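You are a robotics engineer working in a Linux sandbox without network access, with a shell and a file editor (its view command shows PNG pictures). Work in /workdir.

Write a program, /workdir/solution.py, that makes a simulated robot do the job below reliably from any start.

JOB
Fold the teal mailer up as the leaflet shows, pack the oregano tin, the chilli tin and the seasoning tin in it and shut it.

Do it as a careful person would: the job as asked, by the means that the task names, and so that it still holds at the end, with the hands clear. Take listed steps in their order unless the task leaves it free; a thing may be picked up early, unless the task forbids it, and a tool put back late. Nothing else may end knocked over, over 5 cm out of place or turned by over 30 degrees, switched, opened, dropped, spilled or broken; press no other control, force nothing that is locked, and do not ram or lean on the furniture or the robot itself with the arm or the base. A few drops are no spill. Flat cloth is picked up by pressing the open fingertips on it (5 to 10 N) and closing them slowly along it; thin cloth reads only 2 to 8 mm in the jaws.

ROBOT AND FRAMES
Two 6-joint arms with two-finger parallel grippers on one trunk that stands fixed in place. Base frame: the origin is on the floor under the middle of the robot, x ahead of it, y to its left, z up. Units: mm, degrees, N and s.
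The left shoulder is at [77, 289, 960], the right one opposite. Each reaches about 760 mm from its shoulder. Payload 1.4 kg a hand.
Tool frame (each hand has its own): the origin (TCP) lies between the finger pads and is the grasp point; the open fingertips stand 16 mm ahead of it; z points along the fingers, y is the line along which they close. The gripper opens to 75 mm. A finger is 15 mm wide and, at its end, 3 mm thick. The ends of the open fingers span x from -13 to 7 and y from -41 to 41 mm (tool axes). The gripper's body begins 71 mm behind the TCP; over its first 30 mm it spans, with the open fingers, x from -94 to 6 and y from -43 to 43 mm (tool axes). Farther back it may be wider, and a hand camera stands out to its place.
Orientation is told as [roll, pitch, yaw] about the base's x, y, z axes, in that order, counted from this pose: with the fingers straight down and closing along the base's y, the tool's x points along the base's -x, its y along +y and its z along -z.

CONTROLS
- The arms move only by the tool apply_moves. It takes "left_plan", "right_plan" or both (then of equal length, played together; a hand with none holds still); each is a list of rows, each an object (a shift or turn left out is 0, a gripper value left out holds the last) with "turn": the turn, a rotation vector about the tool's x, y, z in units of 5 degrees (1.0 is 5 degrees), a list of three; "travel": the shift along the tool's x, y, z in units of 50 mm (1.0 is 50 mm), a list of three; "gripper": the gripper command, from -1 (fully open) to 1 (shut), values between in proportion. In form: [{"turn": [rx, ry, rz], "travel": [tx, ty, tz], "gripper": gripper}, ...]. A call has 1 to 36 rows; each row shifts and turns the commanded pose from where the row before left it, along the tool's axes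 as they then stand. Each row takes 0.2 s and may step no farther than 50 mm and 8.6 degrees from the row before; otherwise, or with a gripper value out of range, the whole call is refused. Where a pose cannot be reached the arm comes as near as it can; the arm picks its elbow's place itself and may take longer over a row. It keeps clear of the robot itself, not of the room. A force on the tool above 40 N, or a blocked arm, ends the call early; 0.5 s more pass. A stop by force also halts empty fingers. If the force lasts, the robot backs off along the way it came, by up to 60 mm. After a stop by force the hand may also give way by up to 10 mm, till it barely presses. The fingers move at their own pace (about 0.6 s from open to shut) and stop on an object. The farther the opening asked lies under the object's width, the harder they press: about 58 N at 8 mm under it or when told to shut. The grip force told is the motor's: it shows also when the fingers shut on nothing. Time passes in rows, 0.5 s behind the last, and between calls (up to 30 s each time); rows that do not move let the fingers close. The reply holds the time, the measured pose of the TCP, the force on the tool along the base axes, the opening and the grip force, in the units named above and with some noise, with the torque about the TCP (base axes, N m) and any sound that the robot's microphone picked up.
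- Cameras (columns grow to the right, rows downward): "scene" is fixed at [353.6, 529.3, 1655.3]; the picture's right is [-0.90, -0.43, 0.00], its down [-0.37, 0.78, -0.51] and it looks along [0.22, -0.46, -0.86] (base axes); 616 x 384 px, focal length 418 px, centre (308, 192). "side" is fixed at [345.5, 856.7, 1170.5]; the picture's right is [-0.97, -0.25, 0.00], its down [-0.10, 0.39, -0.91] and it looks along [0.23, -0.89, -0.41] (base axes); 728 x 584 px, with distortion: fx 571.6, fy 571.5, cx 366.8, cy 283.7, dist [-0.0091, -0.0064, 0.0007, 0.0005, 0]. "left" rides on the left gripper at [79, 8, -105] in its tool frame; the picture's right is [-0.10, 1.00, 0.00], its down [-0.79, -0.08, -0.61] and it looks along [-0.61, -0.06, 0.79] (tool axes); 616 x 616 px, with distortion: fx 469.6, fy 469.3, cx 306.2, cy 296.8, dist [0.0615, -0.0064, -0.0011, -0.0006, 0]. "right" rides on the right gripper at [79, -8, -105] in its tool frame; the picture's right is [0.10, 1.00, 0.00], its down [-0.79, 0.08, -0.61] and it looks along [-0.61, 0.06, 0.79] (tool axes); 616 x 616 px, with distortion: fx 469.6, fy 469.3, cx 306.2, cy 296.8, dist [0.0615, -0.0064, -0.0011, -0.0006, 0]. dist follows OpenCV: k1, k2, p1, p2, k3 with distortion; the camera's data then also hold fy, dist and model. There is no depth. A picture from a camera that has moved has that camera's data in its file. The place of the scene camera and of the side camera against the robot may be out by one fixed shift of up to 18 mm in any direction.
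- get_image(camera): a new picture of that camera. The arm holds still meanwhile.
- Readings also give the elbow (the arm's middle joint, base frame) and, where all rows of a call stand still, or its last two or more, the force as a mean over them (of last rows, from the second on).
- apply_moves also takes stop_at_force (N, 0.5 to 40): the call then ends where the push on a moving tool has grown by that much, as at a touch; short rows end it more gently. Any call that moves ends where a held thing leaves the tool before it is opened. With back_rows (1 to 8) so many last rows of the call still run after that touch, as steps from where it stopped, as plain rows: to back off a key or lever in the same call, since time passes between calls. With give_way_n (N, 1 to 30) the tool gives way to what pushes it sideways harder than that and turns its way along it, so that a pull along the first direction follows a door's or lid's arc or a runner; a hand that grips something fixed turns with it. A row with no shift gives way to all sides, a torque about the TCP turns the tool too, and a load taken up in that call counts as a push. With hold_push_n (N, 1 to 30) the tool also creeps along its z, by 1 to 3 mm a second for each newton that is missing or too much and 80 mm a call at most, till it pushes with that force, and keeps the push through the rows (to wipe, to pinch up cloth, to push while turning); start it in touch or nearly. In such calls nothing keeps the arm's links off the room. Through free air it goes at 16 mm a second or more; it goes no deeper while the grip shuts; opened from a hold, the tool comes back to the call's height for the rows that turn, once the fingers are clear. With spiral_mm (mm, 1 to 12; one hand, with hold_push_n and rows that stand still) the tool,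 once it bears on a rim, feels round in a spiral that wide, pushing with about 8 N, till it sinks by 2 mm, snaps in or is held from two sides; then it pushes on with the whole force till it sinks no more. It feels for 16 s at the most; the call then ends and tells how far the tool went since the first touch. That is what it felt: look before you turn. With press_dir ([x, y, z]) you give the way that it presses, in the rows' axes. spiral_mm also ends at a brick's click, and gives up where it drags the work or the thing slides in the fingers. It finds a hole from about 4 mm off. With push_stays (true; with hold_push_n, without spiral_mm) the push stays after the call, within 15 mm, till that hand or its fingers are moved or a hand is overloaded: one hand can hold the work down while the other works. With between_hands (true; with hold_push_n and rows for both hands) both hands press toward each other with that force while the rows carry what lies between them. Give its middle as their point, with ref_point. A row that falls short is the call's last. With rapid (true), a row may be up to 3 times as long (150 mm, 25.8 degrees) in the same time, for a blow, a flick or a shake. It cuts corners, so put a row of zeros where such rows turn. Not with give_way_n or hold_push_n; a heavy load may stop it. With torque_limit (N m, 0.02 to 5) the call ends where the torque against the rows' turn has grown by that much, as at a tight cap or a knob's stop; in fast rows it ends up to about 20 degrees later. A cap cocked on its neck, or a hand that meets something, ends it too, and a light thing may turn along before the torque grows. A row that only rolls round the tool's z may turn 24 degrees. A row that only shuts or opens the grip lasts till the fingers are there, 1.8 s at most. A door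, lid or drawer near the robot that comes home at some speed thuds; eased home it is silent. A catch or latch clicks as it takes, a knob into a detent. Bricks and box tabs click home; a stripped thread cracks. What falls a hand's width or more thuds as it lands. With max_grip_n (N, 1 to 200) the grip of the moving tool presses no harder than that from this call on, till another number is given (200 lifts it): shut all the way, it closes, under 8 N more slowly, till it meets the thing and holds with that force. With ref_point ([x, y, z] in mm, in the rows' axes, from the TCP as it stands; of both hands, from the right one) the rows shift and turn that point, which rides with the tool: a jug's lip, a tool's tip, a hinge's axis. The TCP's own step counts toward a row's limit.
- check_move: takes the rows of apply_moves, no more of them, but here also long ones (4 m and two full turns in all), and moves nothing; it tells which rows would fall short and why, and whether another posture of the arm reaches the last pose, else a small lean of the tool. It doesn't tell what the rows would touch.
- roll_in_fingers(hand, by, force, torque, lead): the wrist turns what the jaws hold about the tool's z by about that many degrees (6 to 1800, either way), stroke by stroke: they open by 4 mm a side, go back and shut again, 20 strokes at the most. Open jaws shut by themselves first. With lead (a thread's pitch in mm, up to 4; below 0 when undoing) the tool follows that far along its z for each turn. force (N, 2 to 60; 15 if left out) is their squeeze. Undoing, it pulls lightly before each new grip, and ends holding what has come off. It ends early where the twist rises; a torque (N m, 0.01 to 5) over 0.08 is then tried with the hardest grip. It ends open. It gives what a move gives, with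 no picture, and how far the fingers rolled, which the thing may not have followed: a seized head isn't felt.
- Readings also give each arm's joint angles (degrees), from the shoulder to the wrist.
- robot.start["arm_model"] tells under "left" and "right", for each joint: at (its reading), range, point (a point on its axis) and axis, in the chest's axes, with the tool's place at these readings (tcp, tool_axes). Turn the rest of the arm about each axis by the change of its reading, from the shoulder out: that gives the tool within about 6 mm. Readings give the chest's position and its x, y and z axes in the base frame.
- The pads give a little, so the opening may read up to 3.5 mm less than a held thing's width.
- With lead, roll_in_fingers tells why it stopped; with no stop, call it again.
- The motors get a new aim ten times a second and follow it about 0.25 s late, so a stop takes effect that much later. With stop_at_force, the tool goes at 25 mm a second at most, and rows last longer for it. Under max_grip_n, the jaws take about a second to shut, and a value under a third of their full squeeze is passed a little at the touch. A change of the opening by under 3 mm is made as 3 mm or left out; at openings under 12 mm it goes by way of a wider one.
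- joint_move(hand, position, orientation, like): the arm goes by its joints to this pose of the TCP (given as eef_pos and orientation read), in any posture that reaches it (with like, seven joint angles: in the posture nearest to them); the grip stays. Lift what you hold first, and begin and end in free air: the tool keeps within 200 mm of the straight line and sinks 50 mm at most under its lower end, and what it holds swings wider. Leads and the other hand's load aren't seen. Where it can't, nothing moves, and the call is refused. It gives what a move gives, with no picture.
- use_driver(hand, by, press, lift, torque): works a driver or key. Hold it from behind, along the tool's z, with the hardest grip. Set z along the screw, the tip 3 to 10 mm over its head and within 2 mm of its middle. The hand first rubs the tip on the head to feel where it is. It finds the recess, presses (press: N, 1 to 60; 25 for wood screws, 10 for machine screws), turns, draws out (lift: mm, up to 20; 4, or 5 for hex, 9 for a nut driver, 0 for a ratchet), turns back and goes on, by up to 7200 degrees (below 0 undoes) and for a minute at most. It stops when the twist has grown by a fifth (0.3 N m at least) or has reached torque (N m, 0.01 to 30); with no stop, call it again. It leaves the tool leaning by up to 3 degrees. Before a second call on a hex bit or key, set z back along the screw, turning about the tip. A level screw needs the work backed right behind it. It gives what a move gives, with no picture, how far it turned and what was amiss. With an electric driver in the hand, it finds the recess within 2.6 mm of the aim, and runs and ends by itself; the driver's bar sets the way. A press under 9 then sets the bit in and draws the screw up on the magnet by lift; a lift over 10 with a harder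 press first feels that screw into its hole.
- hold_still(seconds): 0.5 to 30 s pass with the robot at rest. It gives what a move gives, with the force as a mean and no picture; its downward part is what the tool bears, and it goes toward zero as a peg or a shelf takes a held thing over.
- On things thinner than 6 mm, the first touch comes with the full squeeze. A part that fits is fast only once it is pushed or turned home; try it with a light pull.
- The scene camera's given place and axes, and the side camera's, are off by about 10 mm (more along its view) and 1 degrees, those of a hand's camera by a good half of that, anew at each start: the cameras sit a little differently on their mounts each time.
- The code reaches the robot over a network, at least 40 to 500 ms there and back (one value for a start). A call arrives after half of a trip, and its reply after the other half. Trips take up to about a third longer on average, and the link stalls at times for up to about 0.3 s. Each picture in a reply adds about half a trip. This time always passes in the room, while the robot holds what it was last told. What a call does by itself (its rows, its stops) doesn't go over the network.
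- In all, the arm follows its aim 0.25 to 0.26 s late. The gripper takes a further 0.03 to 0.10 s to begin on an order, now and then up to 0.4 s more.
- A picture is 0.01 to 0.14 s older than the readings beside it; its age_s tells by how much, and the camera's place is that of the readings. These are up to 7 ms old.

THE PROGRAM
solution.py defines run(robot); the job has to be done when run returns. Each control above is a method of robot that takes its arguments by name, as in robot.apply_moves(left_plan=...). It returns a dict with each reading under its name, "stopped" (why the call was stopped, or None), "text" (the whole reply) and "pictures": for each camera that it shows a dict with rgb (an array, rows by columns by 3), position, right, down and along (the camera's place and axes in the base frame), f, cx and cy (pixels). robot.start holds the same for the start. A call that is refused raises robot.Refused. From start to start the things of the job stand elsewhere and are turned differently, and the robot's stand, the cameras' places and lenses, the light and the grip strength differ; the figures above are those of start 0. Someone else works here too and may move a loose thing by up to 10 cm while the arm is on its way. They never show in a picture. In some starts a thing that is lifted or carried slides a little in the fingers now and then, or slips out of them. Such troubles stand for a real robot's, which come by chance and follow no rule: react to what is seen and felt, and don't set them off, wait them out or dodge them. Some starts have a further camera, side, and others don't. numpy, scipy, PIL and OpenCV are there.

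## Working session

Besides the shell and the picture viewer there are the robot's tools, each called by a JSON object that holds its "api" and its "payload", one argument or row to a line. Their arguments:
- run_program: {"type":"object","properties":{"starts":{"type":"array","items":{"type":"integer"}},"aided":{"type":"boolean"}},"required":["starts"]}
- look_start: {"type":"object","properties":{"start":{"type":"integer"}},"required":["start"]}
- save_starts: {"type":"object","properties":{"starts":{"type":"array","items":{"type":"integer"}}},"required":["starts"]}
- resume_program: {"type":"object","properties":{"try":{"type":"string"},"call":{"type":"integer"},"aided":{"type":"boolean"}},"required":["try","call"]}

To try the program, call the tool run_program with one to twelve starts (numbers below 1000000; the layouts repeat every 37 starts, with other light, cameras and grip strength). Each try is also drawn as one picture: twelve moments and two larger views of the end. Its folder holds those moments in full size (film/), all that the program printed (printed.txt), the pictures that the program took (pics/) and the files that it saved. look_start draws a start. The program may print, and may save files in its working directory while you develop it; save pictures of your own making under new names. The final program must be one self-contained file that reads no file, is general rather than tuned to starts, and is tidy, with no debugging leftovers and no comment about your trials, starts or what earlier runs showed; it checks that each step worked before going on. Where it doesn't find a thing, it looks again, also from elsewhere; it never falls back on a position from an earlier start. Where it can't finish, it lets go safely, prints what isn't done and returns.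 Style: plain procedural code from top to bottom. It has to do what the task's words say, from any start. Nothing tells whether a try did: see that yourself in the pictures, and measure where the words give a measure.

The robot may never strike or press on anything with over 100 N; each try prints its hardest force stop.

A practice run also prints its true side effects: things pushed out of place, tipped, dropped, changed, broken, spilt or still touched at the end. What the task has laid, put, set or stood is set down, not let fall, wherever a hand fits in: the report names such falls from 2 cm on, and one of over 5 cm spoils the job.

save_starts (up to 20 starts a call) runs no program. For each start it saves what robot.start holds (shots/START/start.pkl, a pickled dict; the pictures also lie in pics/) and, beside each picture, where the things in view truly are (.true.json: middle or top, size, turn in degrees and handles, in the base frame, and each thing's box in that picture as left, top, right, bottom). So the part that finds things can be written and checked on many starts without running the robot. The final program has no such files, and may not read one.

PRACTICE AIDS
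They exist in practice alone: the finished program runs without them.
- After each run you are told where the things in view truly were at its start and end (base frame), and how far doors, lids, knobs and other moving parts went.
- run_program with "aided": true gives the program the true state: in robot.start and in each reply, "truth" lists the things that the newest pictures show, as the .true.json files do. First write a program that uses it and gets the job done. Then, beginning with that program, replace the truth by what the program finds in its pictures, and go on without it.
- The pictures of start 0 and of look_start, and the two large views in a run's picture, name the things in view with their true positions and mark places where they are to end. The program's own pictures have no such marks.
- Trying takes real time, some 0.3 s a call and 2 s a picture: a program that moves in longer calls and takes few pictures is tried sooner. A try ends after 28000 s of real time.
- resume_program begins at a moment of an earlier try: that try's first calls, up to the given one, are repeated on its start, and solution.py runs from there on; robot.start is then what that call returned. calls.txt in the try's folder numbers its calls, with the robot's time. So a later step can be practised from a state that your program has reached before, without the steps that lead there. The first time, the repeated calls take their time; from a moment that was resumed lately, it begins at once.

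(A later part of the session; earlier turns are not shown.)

```bash
cd /workdir && cat src/a_base.py src/c_motion.py
```

```text
"""Folds a roll-end mailer from its flat blank, packs three tins into it and shuts it.

Lengths are in mm and angles in degrees.  The mailer's frame has its origin on the table under the middle of the
floor, X to the right side wall and Y to the lid.
"""
import cv2
import numpy as np
from scipy.ndimage import map_coordinates
from scipy.optimize import least_squares

HANDS = ('left', 'right')
SIDE = {'left': 1, 'right': -1}
OTHER = {'left': 'right', 'right': 'left'}
OPEN, SHUT = -1., 1.
S = {}


class GiveUp(Exception):
    """A step did not work and cannot be repeated."""


# ---------------------------------------------------------------- geometry

def A(*values):
    return np.array(values, float)


X, Y, Z = np.eye(3)


def unit(v):
    return np.array(v, float) / np.linalg.norm(v, axis=-1, keepdims=True)


def sin(angle):
    return np.sin(np.radians(angle))


def cos(angle):
    return np.cos(np.radians(angle))


def atan(y, x):
    return np.degrees(np.arctan2(y, x))


def wrap(angle):
    return (angle + 180) % 360 - 180


def turn(vector):
    """The rotation matrix of a rotation vector."""
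    return cv2.Rodrigues(np.radians(np.array(vector, float)))[0]


def turn_of(R):
    """The rotation vector of a rotation matrix."""
    axis = A(R[2, 1] - R[1, 2], R[0, 2] - R[2, 0], R[1, 0] - R[0, 1]) / 2
    size = np.linalg.norm(axis)
    return axis / max(size, 1e-12) * atan(size, (np.trace(R) - 1) / 2)


def Rx(angle):
    return turn([angle, 0, 0])


def Ry(angle):
    return turn([0, angle, 0])


def Rz(angle):
    return turn([0, 0, angle])


def tool_axes(fingers, camera):
    """The tool's axes with the fingers pointing one way and the camera as far as can be toward another."""
    z = unit(fingers)
    x = unit(camera - z * (camera * z).sum(-1, keepdims=True))
    return np.stack([x, np.cross(z, x), z], -1)


def lean(toward, angle):
    """Straight down, tipped by an angle toward a level direction."""
    return -Z * cos(angle) + unit(toward) * sin(angle)


# ---------------------------------------------------------------- the arms

JOINT_RANGE = np.array([[-148, 173], [-88, 118], [2, 175], [-88, 88], [2, 178], [-118, 118]], float)
FLANGE = np.array([[0., 0, 1], [0, 1, 0], [-1, 0, 0]])
WRIST_TO_TCP = A(44, 0, 166.3)
TIP = A(.5, 0, 16)
STIFFNESS = A(80, 80, 80, 12, 15, 15)
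MASSES = A(1.4, 1., .45, .4, .7)
# What may be off in an arm: its joints' zeros, gains and sag, its foot's shift and tilt, its camera's shift and tilt.
ERROR_MEAN = np.r_[np.zeros(12), 0, .04, .08, .5, .5, .1, np.zeros(12)]
ERROR_SIZE = np.r_[.4, .6, .6, 3, 2, 2, [.012] * 6, .01, .05, .1, .4, .6, .2, 25, 25, 15, .6, .8, 4, 9, 7, 9, .7, .7, .7]


def shoulder(hand):
    return A(60, 300 * SIDE[hand], 960)


def forward(hand, q):
    """The TCP's pose at these joint angles, and a point and the axis of each joint."""
    s = SIDE[hand]
    R = Rz(-s * q[0])
    points = [shoulder(hand), shoulder(hand) + 20 * R[:, 0]]
    for angle, link in ((q[1], (0, 0, 264)), (q[2] - 90, (245, 0, 60)), (q[3], (74, 0, 0))):
        R = R @ Ry(angle)
        points.append(points[-1] + R @ link)
    T = R @ Rz(s * (q[4] - 90)) @ Rx(-s * q[5]) @ FLANGE
    axes = [-s * Z, R[:, 1], R[:, 1], R[:, 1], s * R[:, 2], -s * T[:, 2]]
    return points[-1] + T @ WRIST_TO_TCP, T, np.array(points + points[-1:]), np.array(axes)


def inverse(hand, p, R):
    """The joint angles of TCP poses, and how far they stay from the arm's limits."""
    s = SIDE[hand]
    w, U = p - R @ WRIST_TO_TCP - shoulder(hand), R @ FLANGE.T
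    pan = atan(w[..., 1], w[..., 0])
    ahead = cos(pan) * U[..., 0, 0] + sin(pan) * U[..., 1, 0]
    across = cos(pan)[..., None] * U[..., 1, :] - sin(pan)[..., None] * U[..., 0, :]
    acos = lambda c: np.degrees(np.arccos(np.clip(c, -1, 1)))
    yaw, pitch, roll = 90 - acos(across[..., 0]), atan(-U[..., 2, 0], ahead), atan(-across[..., 2], across[..., 1])
    out, up = np.hypot(w[..., 0], w[..., 1]) - 20 - 74 * cos(pitch), w[..., 2] + 74 * sin(pitch)
    upper, fore, span = 264., np.hypot(245, 60), np.hypot(out, up)
    lift = atan(out, up) - acos((upper ** 2 + span ** 2 - fore ** 2) / (2 * upper * span))
    elbow = acos((span ** 2 - upper ** 2 - fore ** 2) / (2 * upper * fore)) + atan(60, 245)
    q = np.stack([-s * pan, lift, elbow, pitch - lift - elbow + 90, 90 + s * yaw, -s * roll], -1)
    return q, np.minimum(np.minimum(q - JOINT_RANGE[:, 0], JOINT_RANGE[:, 1] - q).min(-1), (upper + fore - span) / 2)


def posture(hand, p, R):
    """The joint angles of a TCP pose and the torques that gravity puts on the joints there."""
    q = inverse(hand, p, R)[0]
    _, T, points, axes = forward(hand, q)
    centres = np.array([(points[1] + points[2]) / 2, (points[2] + points[3]) / 2, points[3], points[4], points[4] + T @ (5, 0, 60)])
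    moments = [MASSES[k:] @ (centres[k:] - point) for k, point in zip((0, 0, 1, 2, 4, 4), points)]
    return q, np.cross(axes, moments)[:, 2] * 9.81e-3


def erring_pose(hand, q, torques, error):
    """Where an arm with these errors truly holds its TCP."""
    p, R = forward(hand, q + error[:6] + error[6:12] * (q - (30, 30, 100, 30, 90, 0)) - error[12:18] * torques)[:2]
    tilt = turn(error[21:24])
    return shoulder(hand) + error[18:21] + tilt @ (p - shoulder(hand)), tilt @ R


def true_pose(hand, p, R):
    """Where the TCP truly is when it reads p and R."""
    q, torques = posture(hand, p, R)
    p0, R0 = forward(hand, q)[:2]
    p1, R1 = erring_pose(hand, q, torques, S['error'][hand])
    return p + p1 - p0, R1 @ R0.T @ R


def reading_for(hand, p, R):
    """What the TCP has to read in order to be at p and R."""
    aim, axes = p, R
    for _ in range(3):
        got, got_axes = true_pose(hand, aim, axes)
        aim, axes = aim + p - got, R @ got_axes.T @ axes
    return aim, axes


def reading(hand, reply=None):
    reply = reply or S['reply']
    roll, pitch, yaw = reply[hand + '_orientation']
    return A(*reply[hand + '_eef_pos']), Rz(yaw) @ Ry(pitch) @ Rx(roll) @ np.diag([-1., 1, -1])


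# ---------------------------------------------------------------- moving

# Points of a hand, in the tool's frame: camera, gripper body and wrist.
HAND_POINTS = np.array([[104, -20, -105], [104, 20, -105], [79, 0, -85], [79, 0, -125], [-94, -45, -62], [-94, 45, -62],
                        [6, -58, -71], [6, 58, -71], [-80, 0, -170], [-8, 0, -170], [-44, 40, -170], [-44, -40, -170]], float)


def mailer_frame(place=None):
    x, y, yaw = S['place'] if place is None else place
    return A(x, y, TABLE), Rz(yaw)


def in_room(point, axes, at=TIP, place=None):
    """The TCP pose that puts the tool's point 'at' on a point of the mailer's frame."""
    origin, F = mailer_frame(place)
    return origin + F @ (np.array(point, float) - axes @ at), F @ axes


def tip_now(hand, at=TIP, force=(0, 0, 0)):
    """Where a point of the tool is now while it pushes with a force, and the tool's axes, in the mailer's frame."""
    origin, F = mailer_frame()
    p, R = bearing(hand, *true_pose(hand, *reading(hand)), -F @ force, at, False)
    return F.T @ (p + R @ at - origin), F.T @ R


def margin(hand, p, R):
    """How much room a TCP pose leaves to the arm's limits, the robot's body and the table; below 0 it is not to be had."""
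    points = p[..., None, :] + HAND_POINTS @ np.swapaxes(R, -1, -2)
    body = np.maximum(points[..., 0] - 168, 800 - points[..., 2]) / 2
    return np.minimum(inverse(hand, p, R)[1], np.minimum(body, (points[..., 2] - TABLE - 5) * 2).min(-1))


def move(plans, step=25., swing=6., **options):
    """Plays lists of (position, axes, grip[, rows]) in the room's frame, one list a hand, all in step."""
    rows, aims = {h: [] for h in plans}, {h: [] for h in plans}
    last = {h: S['aim'][h] for h in plans}
    for k in range(max(map(len, plans.values()))):
        goals = {h: plan[min(k, len(plan) - 1)] for h, plan in plans.items()}
        ends = {h: reading_for(h, *goal[:2]) for h, goal in goals.items()}
        count = max(max(np.linalg.norm(ends[h][0] - last[h][0]) / step, np.linalg.norm(turn_of(last[h][1].T @ ends[h][1])) / swing,
                        *goals[h][3:], 1) for h in plans)
        count = int(np.ceil(count - 1e-6))
        for h in plans:
            p, R = last[h]
            shift, spin = (ends[h][0] - p) / count, turn_of(R.T @ ends[h][1]) / count
            for _ in range(count):
                rows[h].append({'travel': (R.T @ shift / 50).tolist(), 'turn': (spin / 5).tolist()})
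                if goals[h][2] is not None:
                    rows[h][-1]['gripper'] = float(goals[h][2])
                p, R = p + shift, R @ turn(spin)
                aims[h].append((p, R))
            last[h] = ends[h]
    total = len(rows[next(iter(plans))])
    size = int(np.ceil(total / np.ceil(total / 36)))
    for first in range(0, total, size):
        reply = S['reply'] = S['robot'].apply_moves(**{h + '_plan': rows[h][first:first + size] for h in plans}, **options)
        S['heard'] += reply['text']
        short = [h for h in plans if reply['stopped'] or h + ' hand out of reach' in reply['text']]
        for h in plans:
            S['aim'][h] = reading(h) if h in short else aims[h][min(first + size, total) - 1]
        if short:
            return False
    return True


def bearing(hand, p, R, force, at=TIP, motors=True):
    """The pose to aim at so that the soft arm, held up at p and R, pushes with a force at a point of the tool."""
    q = inverse(hand, p, R)[0]
    p0, R0, points, axes = forward(hand, q)
    give = S['error'][hand][12:18].clip(0) + motors * np.degrees(1 / STIFFNESS)
    p1, R1 = forward(hand, q + np.cross(axes, (p0 + R0 @ at - points) / 1000) @ force * give)[:2]
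    return p + p1 - p0, R1 @ R0.T @ R


def step_to(point, axes, grip=None, rows=1, force=(0, 0, 0), at=TIP):
    """A waypoint in the mailer's frame: where the tool's point 'at' goes, and the force it is to push with there."""
    return {'point': np.array(point, float), 'axes': axes, 'grip': grip, 'rows': rows, 'force': np.array(force, float), 'at': at}


def sweep(plans, **options):
    """Moves the hands through their waypoints, in step."""
    F = mailer_frame()[1]
    return move({h: [(*bearing(h, *in_room(w['point'], w['axes'], w['at']), F @ w['force'], w['at']), w['grip'], w['rows'])
                     for w in plan] for h, plan in plans.items()}, **options)


def hover(hand, point, axes, grip=SHUT, at=TIP):
    return fly(hand, *in_room(point, axes, at), grip)


def by_joints(hand, start, end, count=6):
    """Poses on the way from one pose to another with the tip on a straight line and the wrist's joints turning evenly."""
    (p0, R0), (p1, R1) = start, end
    q0, q1 = inverse(hand, p0, R0)[0], inverse(hand, p1, R1)[0]
    return [(p0 + (p1 - p0) * k / count, forward(hand, q0 + (q1 - q0) * k / count)[1]) for k in range(1, count)] + [end]


def fly(hand, p, R, grip=None):
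    """Goes straight to a pose through free air, once more from where the hand reads if it did not get there."""
    for _ in range(3):
        start = true_pose(hand, *S['aim'][hand])
        count = int(max(np.linalg.norm(p - start[0]) / 40, np.linalg.norm(turn_of(start[1].T @ R)) / 7)) + 1
        move({hand: [(*pose, grip) for pose in by_joints(hand, start, (p, R), count)]}, step=48., swing=8.3)
        S['aim'][hand], aim = reading(hand), S['aim'][hand]
        there, axes = true_pose(hand, *reading(hand))
        if np.linalg.norm(there - p) < 6 and np.linalg.norm(turn_of(axes.T @ R)) < 3:
            S['aim'][hand] = aim
            return True
    return False


def park(hand, grip=None):
    """Takes a hand out of the way, to its own side."""
    s = SIDE[hand]
    return fly(hand, A(300, 40 + 440 * s, TABLE + 200), tool_axes(lean(X, 15), -X), grip)


# ---------------------------------------------------------------- looking

def snap(camera):
    """A new view: the picture, where its camera truly is, and how far that may be off."""
    pic = colours(dict(S['robot'].get_image(camera=camera)['pictures'][camera]))
    if camera not in HANDS:
        return (pic, *S['fixed'].get(camera, (*camera_pose(pic), (15., 1.5))))
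    eye, axes = camera_pose(pic)
    pic['mount'] = S['mount'][camera]
    R = axes @ pic['mount'][1].T
    pic['reading'] = eye - R @ pic['mount'][0], R
    return (pic, *mounted(pic, true_pose(camera, *pic['reading']), S['error'][camera]), (1., .25))


def mounted(pic, pose, error):
    """The pose of a hand's camera when the TCP has this pose."""
    p, R = pose
    return p + R @ (pic['mount'][0] + error[24:27]), R @ turn(error[27:30]) @ pic['mount'][1]


def fingertip_pixel(pics, error):
    """Where the end of the shut fingers stands out against the card, or None."""
    u, v = np.int32(pixels(pics[0], tip_in_camera(pics[0], error)))
    finger = np.mean([~pic['card'][v - 25:v + 30, u - 30:u + 31] for pic in pics], 0) > .7
    rows = np.flatnonzero(finger.sum(1) >= 4)
    if len(pics) < 5 or not len(rows) or not 3 < rows[0] < 45:
        return None
    return A(u - 30 + np.nonzero(finger[rows[0] + 1:rows[0] + 5])[1].mean(), v - 25 + rows[0] - .5)


def tip_in_camera(pic, error):
    eye, axes = mounted(pic, (np.zeros(3), np.eye(3)), error)
    return (A(4.8, 0, 15.5) - eye) @ axes


def solve_arm(hand, shots):
    """The arm's errors that best explain where its camera was found in pictures of the blank, and what is left over."""
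    pics = [pic for pic, _ in shots]
    postures = [posture(hand, *pic['reading']) for pic in pics]
    weights = [np.linalg.inv(np.linalg.cholesky(fit['cov'][3:, 3:] + np.diag([.5] * 3 + [.1] * 3) ** 2)) for _, fit in shots]
    tip = fingertip_pixel(pics, S['error'][hand])

    def residuals(error):
        parts = []
        for (pic, fit), (q, torques), weight in zip(shots, postures, weights):
            eye, axes = mounted(pic, erring_pose(hand, q, torques, error), error)
            parts.append(weight @ np.r_[fit['cameras'][0][0] - eye, turn_of(fit['cameras'][0][1] @ axes.T)])
        if tip is not None:
            parts.append(pixels(pics[0], tip_in_camera(pics[0], error)) - tip)
        return np.r_[np.concatenate(parts), (error - ERROR_MEAN) / ERROR_SIZE]

    result = least_squares(residuals, S['error'][hand], x_scale=ERROR_SIZE, loss='soft_l1', f_scale=2., max_nfev=8)
    return result.x, np.sqrt((result.fun[:6 * len(shots)].reshape(-1, 6) ** 2).mean(1))


def camera_from_blank(view, spread):
    """Fits a camera's pose to the flat blank at its known place; None if the picture does not bear that out."""
    pic, eye, axes, _ = view
    best = fit_mailer([(pic, eye, axes, spread)], S['place'], {}, slack=(.01, .01), reaches=(30, 20, 12, 7, 4, 3))
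    if best['good'] < .75 * best['seen']:
        _, x, y, yaw = match_blank([view], S['place'][:2], 70, S['place'][2] + np.arange(-10, 11, 2), 4.)
        back = Rz(S['place'][2] - yaw)
        moved = (pic, mailer_frame()[0] + back @ (eye - A(x, y, TABLE)), back @ axes, spread)
        best = max(best, fit_mailer([moved], S['place'], {}, slack=(.01, .01), reaches=(20, 12, 7, 4, 3, 3)), key=lambda f: f['score'])
    return best if best['good'] > max(60, .7 * best['seen']) else None


def calibration_poses(hand, count):
    """Poses over the blank, as unlike each other as the arm allows, from which the camera sees much of its rim."""
    random = np.random.default_rng(0)
    origin, F = mailer_frame()
    toward = unit((origin - shoulder(hand)) * (1, 1, 0))
    pool = []
    for _ in range(2500):
        p = origin + A(*random.uniform(-170, 170, 2), random.uniform(65, 170))
        R = tool_axes(lean(Rz(random.uniform(-180, 180)) @ X, random.uniform(0, 45)), Rz(random.uniform(-110, 110)) @ -toward)
        eye, sight = p + R @ (79, 0, -105), R @ (-.45, 0, .89)
        spot = F.T @ (eye + sight * (TABLE - eye[2]) / min(sight[2], -.01) - origin)
        points = p + HAND_POINTS @ R.T
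        if sight[2] < -.6 and abs(spot[0]) < 150 and -70 < spot[1] < 200 and points[:, 0].max() < origin[0] + 190 \
                and points[:, 2].min() > TABLE + 60 and margin(hand, p, R) > 12:
            pool.append((p, R, inverse(hand, p, R)[0] * (2, 2, 1.5, 1, 1.3, .7)))
    if len(pool) < count:
        raise GiveUp('the %s hand cannot look at the blank' % hand)
    chosen = [max(pool, key=lambda c: c[0][2] - 150 * (c[1] @ (-.45, 0, .89))[2])]
    while len(chosen) < count:
        chosen.append(max(pool, key=lambda c: min(np.linalg.norm(c[2] - d[2]) for d in chosen)))
    tour = [chosen.pop(0)]
    while chosen:
        tour.append(chosen.pop(int(np.argmin([np.linalg.norm(c[2] - tour[-1][2]) for c in chosen]))))
    return [pose[:2] for pose in tour]


def calibrate(hand, count=12):
    """Learns how the arm and its camera are off by looking at the flat blank from many sides."""
    shots = []
    for pose in calibration_poses(hand, count):
        fly(hand, *pose, SHUT)
        view = snap(hand)
        fit = camera_from_blank(view, (25., 5.) if len(shots) < 3 else (12., 4.))
        if fit:
            shots.append((view[0], fit))
            S['error'][hand], misfit = solve_arm(hand, shots)
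            LOG('cal', hand, fit['good'], fit['seen'], misfit.round(1))
        else:
            LOG('cal', hand, 'no fit')
    return len(shots) >= .7 * count and (misfit > 2.5).sum() <= 1


def begin(robot):
    S.clear()
    S.update(robot=robot, reply=robot.start, heard='', fixed={}, angles={}, error={h: ERROR_MEAN.copy() for h in HANDS},
             aim={h: reading(h, robot.start) for h in HANDS}, mount={})
    for hand in HANDS:
        if hand in robot.start.get('pictures', {}):
            (p, R), (eye, axes) = reading(hand), camera_pose(robot.start['pictures'][hand])
            S['mount'][hand] = R.T @ (eye - p), R.T @ axes


def look(cameras, free={}, guesses=({},), slack=(8., 3.)):
    """Takes new pictures and corrects the mailer's place and the free creases by them, starting from each guess."""
    views = [snap(camera) for camera in cameras]
    fit = max((fit_mailer(views, S['place'], {**S['angles'], **guess}, free, slack) for guess in guesses), key=lambda f: f['score'])
    SEEN(views, fit)
    if fit['good'] > max(25, .5 * fit['seen']):
        S['place'], S['angles'] = fit['place'], fit['angles']
        return fit
    return None


def opening(width):
    """The gripper's command for an opening."""
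    return 1 - width / 37.5


def fingertip(axes, width, toward):
    """The end of the finger that lies farther toward a direction, in the tool's frame."""
    return TIP + A(0, (width / 2 + 1) * np.sign(axes[:, 1] @ toward), 0)


def hold(hand, x, y, axes, force=16):
    """Presses the mailer on the table with the shut fingertips."""
    hover(hand, (x, y, 60), axes)
    sweep({hand: [step_to((x, y, 10), axes), step_to((x, y, 2), axes, rows=2), step_to((x, y, 2), axes, rows=4, force=-force * Z)]})
    S['holder'] = hand, A(x, y, 2), axes, force


def braced(hand, plan, **options):
    """Moves one hand through its waypoints while the hand that holds the mailer pushes back against it."""
    holder, point, axes, press = S['holder']
    return sweep({hand: plan, holder: [step_to(point, axes, force=-.7 * w['force'] * (1, 1, 0) - press * Z) for w in plan]}, **options)


def let_go(height=90):
    """Lifts the hand that holds the mailer."""
    hand, point, axes, _ = S.pop('holder')
    sweep({hand: [step_to(point + 4 * Z, axes, rows=4), step_to(point + height * Z, axes)]})
```

```bash
cd /workdir && cat src/d_place.py src/e_fold.py src/f_sides.py
```

```text
# ---------------------------------------------------------------- moving the mailer about

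CELL = 5.
GRID = A(500, 80), 600


def room_at(xy):
    """How far points of the table are from anything that stands on it."""
    index = np.int32(np.clip(np.round((xy[..., :2] - GRID[0] + GRID[1]) / CELL), 0, len(S['room']) - 1))
    return S['room'][index[..., 1], index[..., 0]]


def placed(places, points):
    """Where points of the mailer's frame lie on the table for each of many places."""
    c, s = cos(places[..., 2:]), sin(places[..., 2:])
    return np.stack([places[..., :1] + c * points[..., 0] - s * points[..., 1], places[..., 1:2] + s * points[..., 0] + c * points[..., 1]], -1)


def card_points(angles, every=3):
    """Points along the rims of all panels, in the mailer's frame."""
    return np.concatenate([EDGES[name][0][::every] @ R.T + t for name, (R, t) in panel_poses(angles).items()])


def room_for(places, points):
    """How much room the mailer has at each of many places, to other things and to the table's edge."""
    return np.minimum(room_at(placed(places, points)).min(-1), places[..., 0] - S['edge'] - 60)


def reach(hand, places, plan):
    """The least room to its limits that a hand has along waypoints, for each of many places of the mailer."""
    c, s, zero = cos(places[:, 2]), sin(places[:, 2]), np.zeros(len(places))
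    F = np.stack([c, -s, zero, s, c, zero, zero, zero, zero + 1], -1).reshape(-1, 3, 3)
    least = np.inf
    for w in plan:
        p, R = np.c_[places[:, :2], zero + TABLE] + F @ (w['point'] - w['axes'] @ w['at']), F @ w['axes']
        points = p[:, None] + np.r_[HAND_POINTS, [w['at']]] @ np.swapaxes(R, 1, 2)
        room = np.where(points[..., 2] < TABLE + 35, room_at(points), S['far'] - points[..., 0]).min(-1)
        least = np.minimum(least, np.minimum(margin(hand, p, R), room))
    return least


def apart(places, goal):
    return np.hypot(*(places[..., :2] - goal[:2]).T).T + 2.2 * abs(wrap(places[..., 2] - goal[2]))


def pushes():
    """Pushes on the flat blank's rim: the point, its outward normal, and the blank's places on the way, in its own frame."""
    points, normals, cut = (np.concatenate([EDGES[name][k][1::3] for name in PANELS]) for k in range(3))
    outlines = [np.float32(panel[3]) for panel in PANELS.values()]
    outside = lambda p: -max(cv2.pointPolygonTest(outline, tuple(p), True) for outline in outlines)
    centre, radius = A(0, 48), 135.
    found = []
    for point, normal in zip(points[cut, :2], normals[cut, :2]):
        if outside(point + 24 * normal) > 22 and all(abs(outside(point + 8 * normal + s * normal[::-1] * (1, -1)) - 8) < 1.5 for s in (-9, 9)):
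            for slant in (-25, 0, 25):
                force, arm = -Rz(slant)[:2, :2] @ normal, point - centre
                spin = (arm[0] * force[1] - arm[1] * force[0]) / radius ** 2 + 1e-7
                speed = np.linalg.norm(force + spin * A(-arm[1], arm[0]))
                pivot = centre + A(-force[1], force[0]) / spin
                yaws = np.degrees(spin / speed) * np.arange(0, 201, 20.)
                found.append((point, normal, np.array([[*(pivot - Rz(yaw)[:2, :2] @ pivot), yaw] for yaw in yaws])))
    return map(np.array, zip(*found))


def pushing_pose(hand, places, point, normal, side, off=4., height=0.):
    """The TCP poses with the shut fingers' flat side at a point of the rim, leaning along the rim where the reach needs it."""
    level = lambda xy: np.concatenate([xy, 0 * xy[..., :1]], -1)
    tip = level(placed(places, (point + off * normal)[..., None, :])[..., 0, :]) + (TABLE + height) * Z
    out = level(placed(places * (0, 0, 1), normal[..., None, :])[..., 0, :])
    along, arm = np.cross(Z, out), level((tip - shoulder(hand))[..., :2])
    far = np.clip((np.linalg.norm(arm, axis=-1, keepdims=True) - 420) / 250, 0, .35)
    R = tool_axes(-Z - .12 * out + far * along * (along * unit(arm)).sum(-1, keepdims=True), side * along)
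    return tip - R @ TIP, R


def best_push(goal):
    """The first of up to three pushes that bring the flat blank nearest to a place."""
    points, normals, ways = pushes()
    rim = card_points({}, 4)
    least = min(8, room_for(S['place'], rim))
    beam, best = [(S['place'], None, 0.)], (apart(S['place'], goal), None)
    for depth in range(3):
        ends = []
        for place, first, spent in beam:
            places = np.dstack([placed(place, ways[..., :2].reshape(-1, 2)).reshape(*ways.shape[:2], 2), place[2] + ways[..., 2]])
            fine = room_for(places, rim) >= least
            for hand, side in ((h, s) for h in HANDS for s in (1, -1)):
                p, R = pushing_pose(hand, places, points[:, None], normals[:, None], side, 10.)
                able = fine & (room_at(p) > 25) & (p[..., 0] > S['edge'] + 8) & (margin(hand, p, R) > 6)
                costs = np.where(np.minimum.accumulate(able, 1), apart(places, goal), np.inf)
                costs = costs[:, 1:] + spent + 12 + .6 * np.arange(len(ways[0]) - 1)
                for k in np.argsort(costs, None)[:100]:
                    i, j = np.unravel_index(k, costs.shape)
                    ends.append((costs[i, j], places[i, j + 1], first or (hand, points[i], normals[i], side, places[i, :j + 2]), spent + 12 + .6 * j))
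        beam = []
        for cost, place, first, spent in sorted(ends, key=lambda end: end[0]):
            if cost < best[0]:
                best = cost, first
            if np.isfinite(cost) and len(beam) < 14 and all(apart(place, other[0]) > 45 for other in beam):
                beam.append((place, first, spent))
    return best[1]


def push(hand, point, normal, side, way):
    """Pushes the flat blank by its rim with the shut fingertips, which slide lightly on the table."""
    def pose(place, off, height, press=0., drag=0.):
        force = -press * Z - drag * Rz(place[2]) @ A(*normal, 0)
        return (*bearing(hand, *pushing_pose(hand, place, point, normal, side, off, height), force), SHUT)

    fly(hand, *pose(way[0], 12, 50)[:2], SHUT)
    move({hand: [pose(way[0], 12, 8), (*pose(way[0], 12, 0, 2), 3)] + [(*pose(place, 3, 0, 2, 2), 2) for place in way]
          + [(*pose(way[-1], 12, 3), 3), pose(way[-1], 18, 60)]})
    S['place'] = way[-1]


# ---------------------------------------------------------------- folding

def on(name, angles, x, y, off=0.):
    """Where a point of a panel is, 'off' above its outer face, when the creases have these angles."""
    R, t = panel_poses({**S['angles'], **angles})[name]
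    return R @ A(x, y, off - CARD / 2) + t


def inward(name, angles):
    """The direction in which a panel's inner face looks."""
    return panel_poses({**S['angles'], **angles})[name][0][:, 2]


def bending(goal, count):
    """Even steps from the creases' present angles to those of a goal."""
    return [{crease: S['angles'].get(crease, 0.) * (1 - share) + angle * share for crease, angle in goal.items()}
            for share in np.linspace(0, 1, count + 1)]


def sprung(goal):
    """Guesses of where creases have come to rest that were to be bent to a goal."""
    return [{}] + [{crease: keep * (angle - 12 * np.sign(angle)) for crease, angle in goal.items()} for keep in (.2, .4, .55, .7)]


def prise(hand, name, edge, normal, camera, goal, preload, enough, most=40):
    """Lifts a flap off the table by the friction of a fingertip against its edge, until it keeps a gap."""
    width = 32
    for attempt in range(7):
        axes = tool_axes(lean(-normal, 10), camera)
        hover(hand, on(name, {}, *edge) + 15 * normal + 45 * Z, axes, opening(width), fingertip(axes, width, normal))
        look([hand], dict.fromkeys(goal, 6.), sprung(goal) if attempt else [{}])
        start = on(name, {}, *edge)
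        gap = start[2] = max(start[2], 0)
        LOG('prise', name, attempt, 'gap %.1f' % gap, truth_line())
        if gap > enough:
            return
        rake = 10 if gap < 3 else 22
        axes = tool_axes(lean(-normal, rake), camera)
        at = fingertip(axes, width, normal) - gap * Z
        force = preload * (1 + .15 * attempt) * (1 if gap < 5 else .6)
        plan = [step_to(start + 11 * normal + 8 * Z, axes, at=at), step_to(start + 11 * normal, axes, rows=4, force=-5 * Z, at=at),
                step_to(start + 2 * normal, axes, rows=8, force=-5 * Z - force * normal, at=at)]
        for angles in bending(goal, 8):
            tilt = panel_poses({**S['angles'], **angles})[name][0]
            follow = tool_axes(lean(-normal, min(rake + np.linalg.norm(turn_of(tilt)), most)), camera)
            plan.append(step_to(on(name, angles, *(edge + 2 * normal[:2])), follow, rows=2, force=-force * tilt @ normal, at=at))
        top = plan[-1]
        braced(hand, plan + [step_to(top['point'], top['axes'], rows=4, at=at), step_to(start * (1, 1, 0) + 15 * normal + top['point'][2] * Z, tool_axes(lean(-normal, 10), camera), at=at)])
    raise GiveUp('the %s does not lift off the table' % name)


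def lever_lid(x=-40, slew=35):
    """Goes under the raised tuck flap and swings the lid up on a taut path, which bends the back wall more than the lid."""
    axes = lambda angle: Rz(slew) @ tool_axes(lean(-Y, angle), -X)
    edge, goal = on('tuck', {}, x, 292), {'back': 80, 'lid': 36, 'tuck': 3}
    ahead = Rz(slew) @ -Y
    depth = min(edge[2] - 9, 42)
    tip = edge + depth * (ahead - Z) - 3 * Z
    behind = tip - (depth + 25) * ahead
    hover('left', behind + 50 * Z, axes(42))
    plan = [step_to(behind, axes(50)), step_to(tip, axes(50), rows=3)]
    for share, angles in zip(np.linspace(0, 1, 8), bending(goal, 7)):
        normal, along = inward('tuck', angles), unit(on('tuck', angles, x, 292) - on('tuck', angles, x, 240))
        slope = atan(along[2], along[1])
        point = on('tuck', angles, tip[0], 292 - 1.3 * depth, -3) if slope > 50 else on('tuck', angles, x, 292) + tip - edge
        plan.append(step_to(point, axes(np.interp(slope, (30, 80), (50, 35))), rows=3, force=(1 + share) * (normal + .6 * along)))
    back = [step_to(w['point'] - 8 * unit(w['force']), w['axes'], rows=2) for w in plan[:3:-1]]
    return plan + back, goal


def swing(hand, path, most):
    """Pushes a flap through waypoints, correcting force and aim by how the fingertip keeps up."""
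    extra, shift = 0., np.zeros(3)
    for w in path:
        expected, normal = np.linalg.norm(w['force']), unit(w['force'])
        force = np.clip(expected + extra, 0, most)
        braced(hand, [{**w, 'point': w['point'] + shift, 'force': force * normal}])
        miss = w['point'] - tip_now(hand, w['at'], force * normal)[0]
        extra = force - expected + np.clip(.18 * miss @ normal, -.9, .9)
        shift = np.clip(shift + np.clip(.5 * (miss - miss @ normal * normal), -2.5, 2.5), -9, 9)
        LOG('   aim', w['point'], 'f %.1f lag %.1f' % (force, miss @ normal), miss)


def wall_path(name, x, angles, load=1.):
    """The way of a fingertip on the outer face of the front or back wall."""
    sign, reach = (1, 110) if name == 'back' else (-1, 106)
    return [step_to(np.maximum(on(name, {name: angle}, x, sign * reach, -2), (-999, -999, 4)),
                    tool_axes(lean(-sign * Y, np.interp(angle, (50, 80, 110, 135, 155), (52, 42, 50, 50, 33))), -X), rows=2,
                    force=load * (2.3 + angle / 21 + .4 * max(angle - 132, 0)) * inward(name, {name: angle})) for angle in angles]


def overfold(hand, name, x, start, end=155, most=24):
    """Folds the front or back wall far over and holds it there, so that it springs back to upright."""
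    swing(hand, wall_path(name, x, np.r_[np.arange(start, 128, 11), np.linspace(133, end, 6)]), most)
    S['reply'] = S['robot'].hold_still(seconds=12)
    show('side')
    way = wall_path(name, x, np.linspace(end, 70, 6), 0)
    braced(hand, way + [step_to(way[-1]['point'] * (1, 2.1, .8), way[-1]['axes'])])


def tip_back(hand):
    """Tips the mailer onto its back edge by pressing on the standing lid, until the other hand sees its front in the air."""
    axes, start = tool_axes(lean(Y, 5), -X), dict(S['angles'])
    point = lambda swung: on('tuck', {**start, 'floor': swung}, -35, 268, 5)
    hover(hand, point(-10) + 50 * Z, axes)
    sweep({hand: [step_to(point(-10), axes)]})
    swung = 0
    for more in (21, 6, 6, 6):
        sweep({hand: [step_to(point(angle), axes, rows=2) for angle in np.arange(swung, swung + more + 1, 3)]})
        swung += more
        guesses = [{'floor': tilt, 'back': start['back'] - swung + tilt} for tilt in np.arange(0, swung, 4.)]
        look([OTHER[hand]], {'floor': 3., 'back': 5., 'lid': 3.}, guesses, (4., 1.5))
        if S['angles'].get('floor', 0) > 7:
            return [step_to(point(angle), axes, rows=2) for angle in np.arange(swung, -11, -5)] + [step_to(point(-10) + 50 * Z, axes)]
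    raise GiveUp('the front wall does not come off the table')


# ---------------------------------------------------------------- the ears and the side walls

def gripping_pose(hand):
    """Where and how a hand holds the front wall, at its own end."""
    s = -SIDE[hand]
    return A(62 * s, -59, 38), tool_axes(lean(-s * X, 32), s * X)


def grip_front(hand):
    """Takes the standing front wall between the fingers."""
    point, axes = gripping_pose(hand)
    top = on('front', {}, point[0], -112, CARD / 2) * (1, 1, 0) + point[2] * Z
    hover(hand, top + 60 * Z, axes, opening(36))
    sweep({hand: [step_to(top, axes, rows=5), step_to(point, axes, opening(12), rows=4), step_to(point, axes, SHUT, rows=4)]})
    S['holder'] = hand, point, axes, 0
    S['angles']['front'] = 90


def press_down(force, lift=0.):
    """Presses the held mailer on the table, or lifts its front."""
    hand, point, axes, _ = S['holder']
    sweep({hand: [step_to(point + lift * Z, axes, rows=5, force=-force * Z)]})
    S['holder'] = hand, point, axes, force


def carry(place):
    """Slides the held mailer to a new place."""
    hand, point, axes, _ = S['holder']
    press_down(0, 5)
    count = int(apart(S['place'], place) / 25) + 1
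    move({hand: [(*in_room(point + 5 * Z, axes, place=way), None, 2) for way in np.linspace(S['place'], place, count + 1)[1:]]})
    S['place'] = np.array(place, float)


def drop_front():
    """Lets go of the front wall."""
    press_down(0)
    hand, point, axes, _ = S.pop('holder')
    sweep({hand: [step_to(point, axes, opening(30), rows=3), step_to(point + 70 * Z, axes)]})


def make_way(hand, plans):
    """Slides the held mailer to where the other hand can best follow one of these plans, and tells which."""
    holder, point, axes, _ = S['holder']
    grid = np.stack(np.meshgrid(np.arange(260, 581, 20.), np.arange(0, 381, 20.), np.arange(-130, 11, 7.)), -1).reshape(-1, 3)
    places, rim = np.r_[S['place'][None], grid], card_points(S['angles'], 5)
    room = np.minimum(room_for(places, rim[rim[:, 2] < 35]), S['far'] - placed(places, rim)[..., 0].max(-1))
    base = np.minimum(room, reach(holder, places, [step_to(point, axes)]))
    scores = [np.minimum(np.minimum(base, reach(hand, places, plan)), 14) - .01 * apart(places, S['place']) for plan in plans]
    which, where = np.unravel_index(np.argmax(scores), (len(plans), len(places)))
    LOG('make_way', hand, which, places[where], '%.1f' % scores[which][where])
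    if where:
        carry(places[where])
    return which


def ear_path(hand, wall, angles, low, load=1.):
    """The way of a fingertip on the outer face of an ear, for a hand that is upright or lies low."""
    s, name = -SIDE[hand], wall + ' ear ' + hand[0].upper()
    slews, y = ((5, 0, -28, -40), 82) if wall == 'back' else ((-38, -35, -15, 3), -82)
    path = []
    for angle in angles:
        axes = Rz(18 * s) @ tool_axes(lean(-s * X, 20), -s * X)
        if low:
            axes = Rz(s * np.interp(angle, (-10, 40, 90, 150), slews)) @ tool_axes(lean(-s * X, 46), -Y)
        normal = inward(name, {wall: 88, name: angle})
        at = TIP + A(5 * np.clip(3 * axes[:, 0] @ normal, -1, 1), 0, 0)
        path.append(step_to(on(name, {wall: 88, name: angle}, 135 * s, y, -1.5), axes, SHUT, 2, load * (.8 + abs(angle) / 60) * normal, at))
    return path


def beside(hand, w, height=0.):
    """A waypoint moved out to the hand's own side, clear of the ears and wings."""
    return {**w, 'point': A(-190 * SIDE[hand], w['point'][1], w['point'][2] + height), 'force': np.zeros(3), 'rows': 1}


def fold_ear(hand, wall, end=150):
    """Folds an ear far in and holds it there, so that it springs back to about square."""
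    def plans(low):
        way_in = ear_path(hand, wall, (-38,), low, 0)
        way_out = ear_path(hand, wall, np.linspace(end, 55, 5), low, 0)
        return ([beside(hand, way_in[0], 70), beside(hand, way_in[0])] + way_in, ear_path(hand, wall, np.linspace(-5, end, 10), low),
                way_out + [beside(hand, way_out[-1]), beside(hand, way_out[-1], 70)])

    way_in, path, way_out = plans(make_way(hand, [sum(plans(low), []) for low in (False, True)]))
    press_down(14)
    hover(hand, way_in[0]['point'], way_in[0]['axes'], SHUT, way_in[0]['at'])
    braced(hand, way_in)
    swing(hand, path, 6)
    S['reply'] = S['robot'].hold_still(seconds=5)
    show('side')
    braced(hand, way_out)


def roll_path(hand, y=-22, shut=False):
    """The way of the fingers that raise a side wall and roll it over: one follows the inner wall, one backs the outer."""
    s, side = -SIDE[hand], hand[0].upper()
    stages = np.array([(10, 4, 52), (25, 12, 52), (38, 20, 50), (51, 27, 48), (64, 34, 46), (77, 42, 44), (88, 52, 40), (90, 70, 32),
                       (90, 88, 23), (90, 105, 15), (90, 122, 9), (90, 138, 4), (90, 153, 1), (90, 167, 0)], float)
    path = []
    for outer, roll, slope in stages:
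        angles = {'outer ' + side: outer, 'top ' + side: roll / 2, 'inner ' + side: roll / 2}
        point, normal = on('inner ' + side, angles, 211 * s, y, -1), inward('inner ' + side, angles)
        width = np.interp(outer, (38, 64), (0, 0 if shut else 60)) if outer < 80 else (103 - s * point[0]) / cos(slope)
        axes = tool_axes(lean(-s * X, slope), -Y)
        force = (1.2 + roll / 45) * normal
        force -= s * X * max(0, 220 + s * np.cross(point - 98 * s * X, force)[1]) / 60 * (roll > 80)
        path.append(step_to(point, axes, opening(width), 2, force, fingertip(axes, width, -s * X)))
    return path


def lift_side(hand):
    """Goes under the side wall while the other hand lifts the mailer, and bends it up far enough to stay off the table."""
    s, path = -SIDE[hand], roll_path(hand)[:3]
    under = [step_to((x * s, -26, z), path[0]['axes'], SHUT, rows) for x, z, rows in ((262, 70, 1), (258, 8, 1), (216, 6, 4))]
    make_way(hand, [under + path])
    hover(hand, under[0]['point'], under[0]['axes'])
    press_down(0, 34)
    sweep({hand: under})
    press_down(12)
    bend_side(hand)


def bend_side(hand):
    s, path = -SIDE[hand], roll_path(hand, shut=True)[:5]
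    swing(hand, path, 6)
    braced(hand, [step_to(w['point'], w['axes'], rows=2) for w in path[:0:-1]] + [step_to((255 * s, -22, 60), path[0]['axes'])])


def right_back_wall(hand):
    """Swings the back wall upright by pushing on a wing of the lid from behind."""
    s, name, start = -SIDE[hand], 'wing ' + hand[0].upper(), S['angles']['back']
    axes = tool_axes(lean(-s * X, 50), -Y)
    w = lambda back, x=124: step_to(on(name, {'back': back}, x * s, 195, -2), axes, SHUT, 2, at=TIP + 5 * X)
    hover(hand, w(start - 14, 175)['point'], axes)
    braced(hand, [w(back) for back in (start - 14, start, 90, 97, 104)]); show('side')
    braced(hand, [w(back) for back in (97, 90, 80, 70)] + [w(70, 180)])


def roll_side(hand):
    """Rolls the raised side wall over the ears and squeezes its tabs home."""
    s, path = -SIDE[hand], roll_path(hand)[1:]
    hover(hand, (255 * s, -22, 70), path[0]['axes'])
    braced(hand, [step_to((245 * s, -22, 40), path[0]['axes']), step_to((200 * s, -22, 40), path[0]['axes'], rows=3)])
    swing(hand, path[:6], 7); show('side')
    swing(hand, path[6:9], 7); show('side')
    swing(hand, path[9:], 7); show('side'); save_state('s')
    axes = path[-1]['axes']
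    braced(hand, [step_to((95 * s, -22, 24), axes, SHUT, 8)]); show('side'); LOG([l for l in S['reply']['text'].split('\n') if 'sound' in l or 'click' in l])
    braced(hand, [step_to((95 * s, -22, 24), axes, opening(40), 4)]); show('side')
    braced(hand, [step_to((100 * s, -22, 110), tool_axes(lean(-s * X, 10), -Y))]); show('side', hand)
```

{"api": "resume_program", "payload": {
  "try": "runs/038_start12",
  "call": 235,
  "aided": true
}}

```text
start 12: the program ran to its end; ended at 519 s after 37 calls; force stops 0; side effects: gift front is still touched; picture: runs/039_start12/film.png
truly, at the start (base frame, mm): teal mailer middle [379.0, 58.0, 741.0], turned -66.0 degrees; oregano tin middle [316.0, -319.0, 753.0], turned -66.0 degrees; teal mailer inside top [383.0, 60.0, 743.0], turned -66.0 degrees; chilli tin middle [390.0, -296.0, 753.0], turned -83.0 degrees; seasoning tin middle [465.0, -273.0, 753.0], turned -69.0 degrees; teal mailer front wall middle [297.0, 21.0, 741.0], turned to 0.0 degrees (shut 90.0, open 0.0); teal mailer left front ear middle [248.0, 132.0, 741.0], turned to -0.0 degrees (shut 90.0, open 0.0); teal mailer left outer wall middle [326.0, 177.0, 741.0], turned to -0.0 degrees (shut 90.0, open 0.0); teal mailer right front ear middle [348.0, -89.0, 741.0], turned to -0.0 degrees (shut 90.0, open 0.0); teal mailer left wall top middle [312.0, 209.0, 741.0], turned to 0.0 degrees (shut 90.0, open 0.0); narrow packing tray middle [390.0, -296.0, 745.0], turned -73.0 degrees; teal mailer right outer wall middle [433.0, -60.0, 741.0], turned to -0.0 degrees (shut 90.0, open 0.0); teal mailer back wall middle [462.0, 96.0, 741.0], turned to -0.0 degrees (shut 90.0, open 0.0); teal mailer left inner wall middle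 [297.0, 240.0, 741.0], turned to 0.0 degrees (shut 90.0, open 0.0); teal mailer left back ear middle [411.0, 206.0, 741.0], turned to 0.0 degrees (shut 90.0, open 0.0); teal mailer right wall top middle [447.0, -92.0, 741.0], turned to 0.0 degrees (shut 90.0, open 0.0)
truly, at the end (base frame, mm): teal mailer middle [411.0, 138.0, 742.0], turned -102.0 degrees; oregano tin middle [316.0, -319.0, 753.0], turned -66.0 degrees; teal mailer inside top [415.0, 137.0, 743.0], turned -102.0 degrees; chilli tin middle [390.0, -296.0, 753.0], turned -83.0 degrees; seasoning tin middle [465.0, -273.0, 753.0], turned -69.0 degrees; teal mailer right inner wall middle [388.0, 29.0, 816.0], turned to 37.7 degrees (shut 90.0, open 0.0); teal mailer left front ear middle [376.0, 269.0, 772.0], turned to -5.9 degrees (shut 90.0, open 0.0); teal mailer front wall middle [354.0, 150.0, 773.0], turned to 90.3 degrees (shut 90.0, open 0.0); teal mailer right wall top middle [383.0, 4.0, 794.0], turned to 54.1 degrees (shut 90.0, open 0.0); teal mailer right front ear middle [360.0, 51.0, 772.0], turned to 89.4 degrees (shut 90.0, open 0.0); teal mailer right outer wall middle [387.0, 22.0, 766.0], turned to 51.4 degrees (shut 90.0, open 0.0); teal mailer left outer wall middle [438.0, 265.0, 742.0], turned to 0.2 degrees (shut 90.0, open 0.0); teal mailer right back ear middle [426.0, 34.0, 774.0], turned to 82.6 degrees (shut 90.0, open 0.0); teal mailer right lid wing middle [476.0, 11.0, 857.0], turned to 0.1 degrees (shut 90.0, open 0.0); teal mailer left wall top middle [445.0, 299.0, 742.0], turned to -0.0 degrees (shut 90.0, open 0.0); teal mailer left back ear middle [501.0, 242.0, 771.0], turned to -9.8 degrees (shut 90.0, open 0.0)
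truly, parts that move: teal mailer front wall turns from 90 (shut) to 0 (open) degrees: 0 at the start, 0 to 91.4 on the way, 90.3 at the end; teal mailer left front ear turns from 90 (shut) to 0 (open) degrees: -0 at the start, -5.9 to -0 on the way, -5.9 at the end; teal mailer left outer wall turns from 90 (shut) to 0 (open) degrees: -0 at the start, -0 to 0.2 on the way, 0.2 at the end; teal mailer right front ear turns from 90 (shut) to 0 (open) degrees: -0 at the start, -0 to 91.5 on the way, 89.4 at the end; teal mailer left wall top turns from 90 (shut) to 0 (open) degrees: 0 at the start, 0 to 0 on the way, -0 at the end; teal mailer right outer wall turns from 90 (shut) to 0 (open) degrees: -0 at the start, -0 to 90.4 on the way, 51.4 at the end; teal mailer back wall turns from 90 (shut) to 0 (open) degrees: -0 at the start, -0 to 89.6 on the way, 85 at the end; teal mailer left inner wall turns from 90 (shut) to 0 (open) degrees: 0 at the start, 0 to 0 on the way, -0 at the end
```

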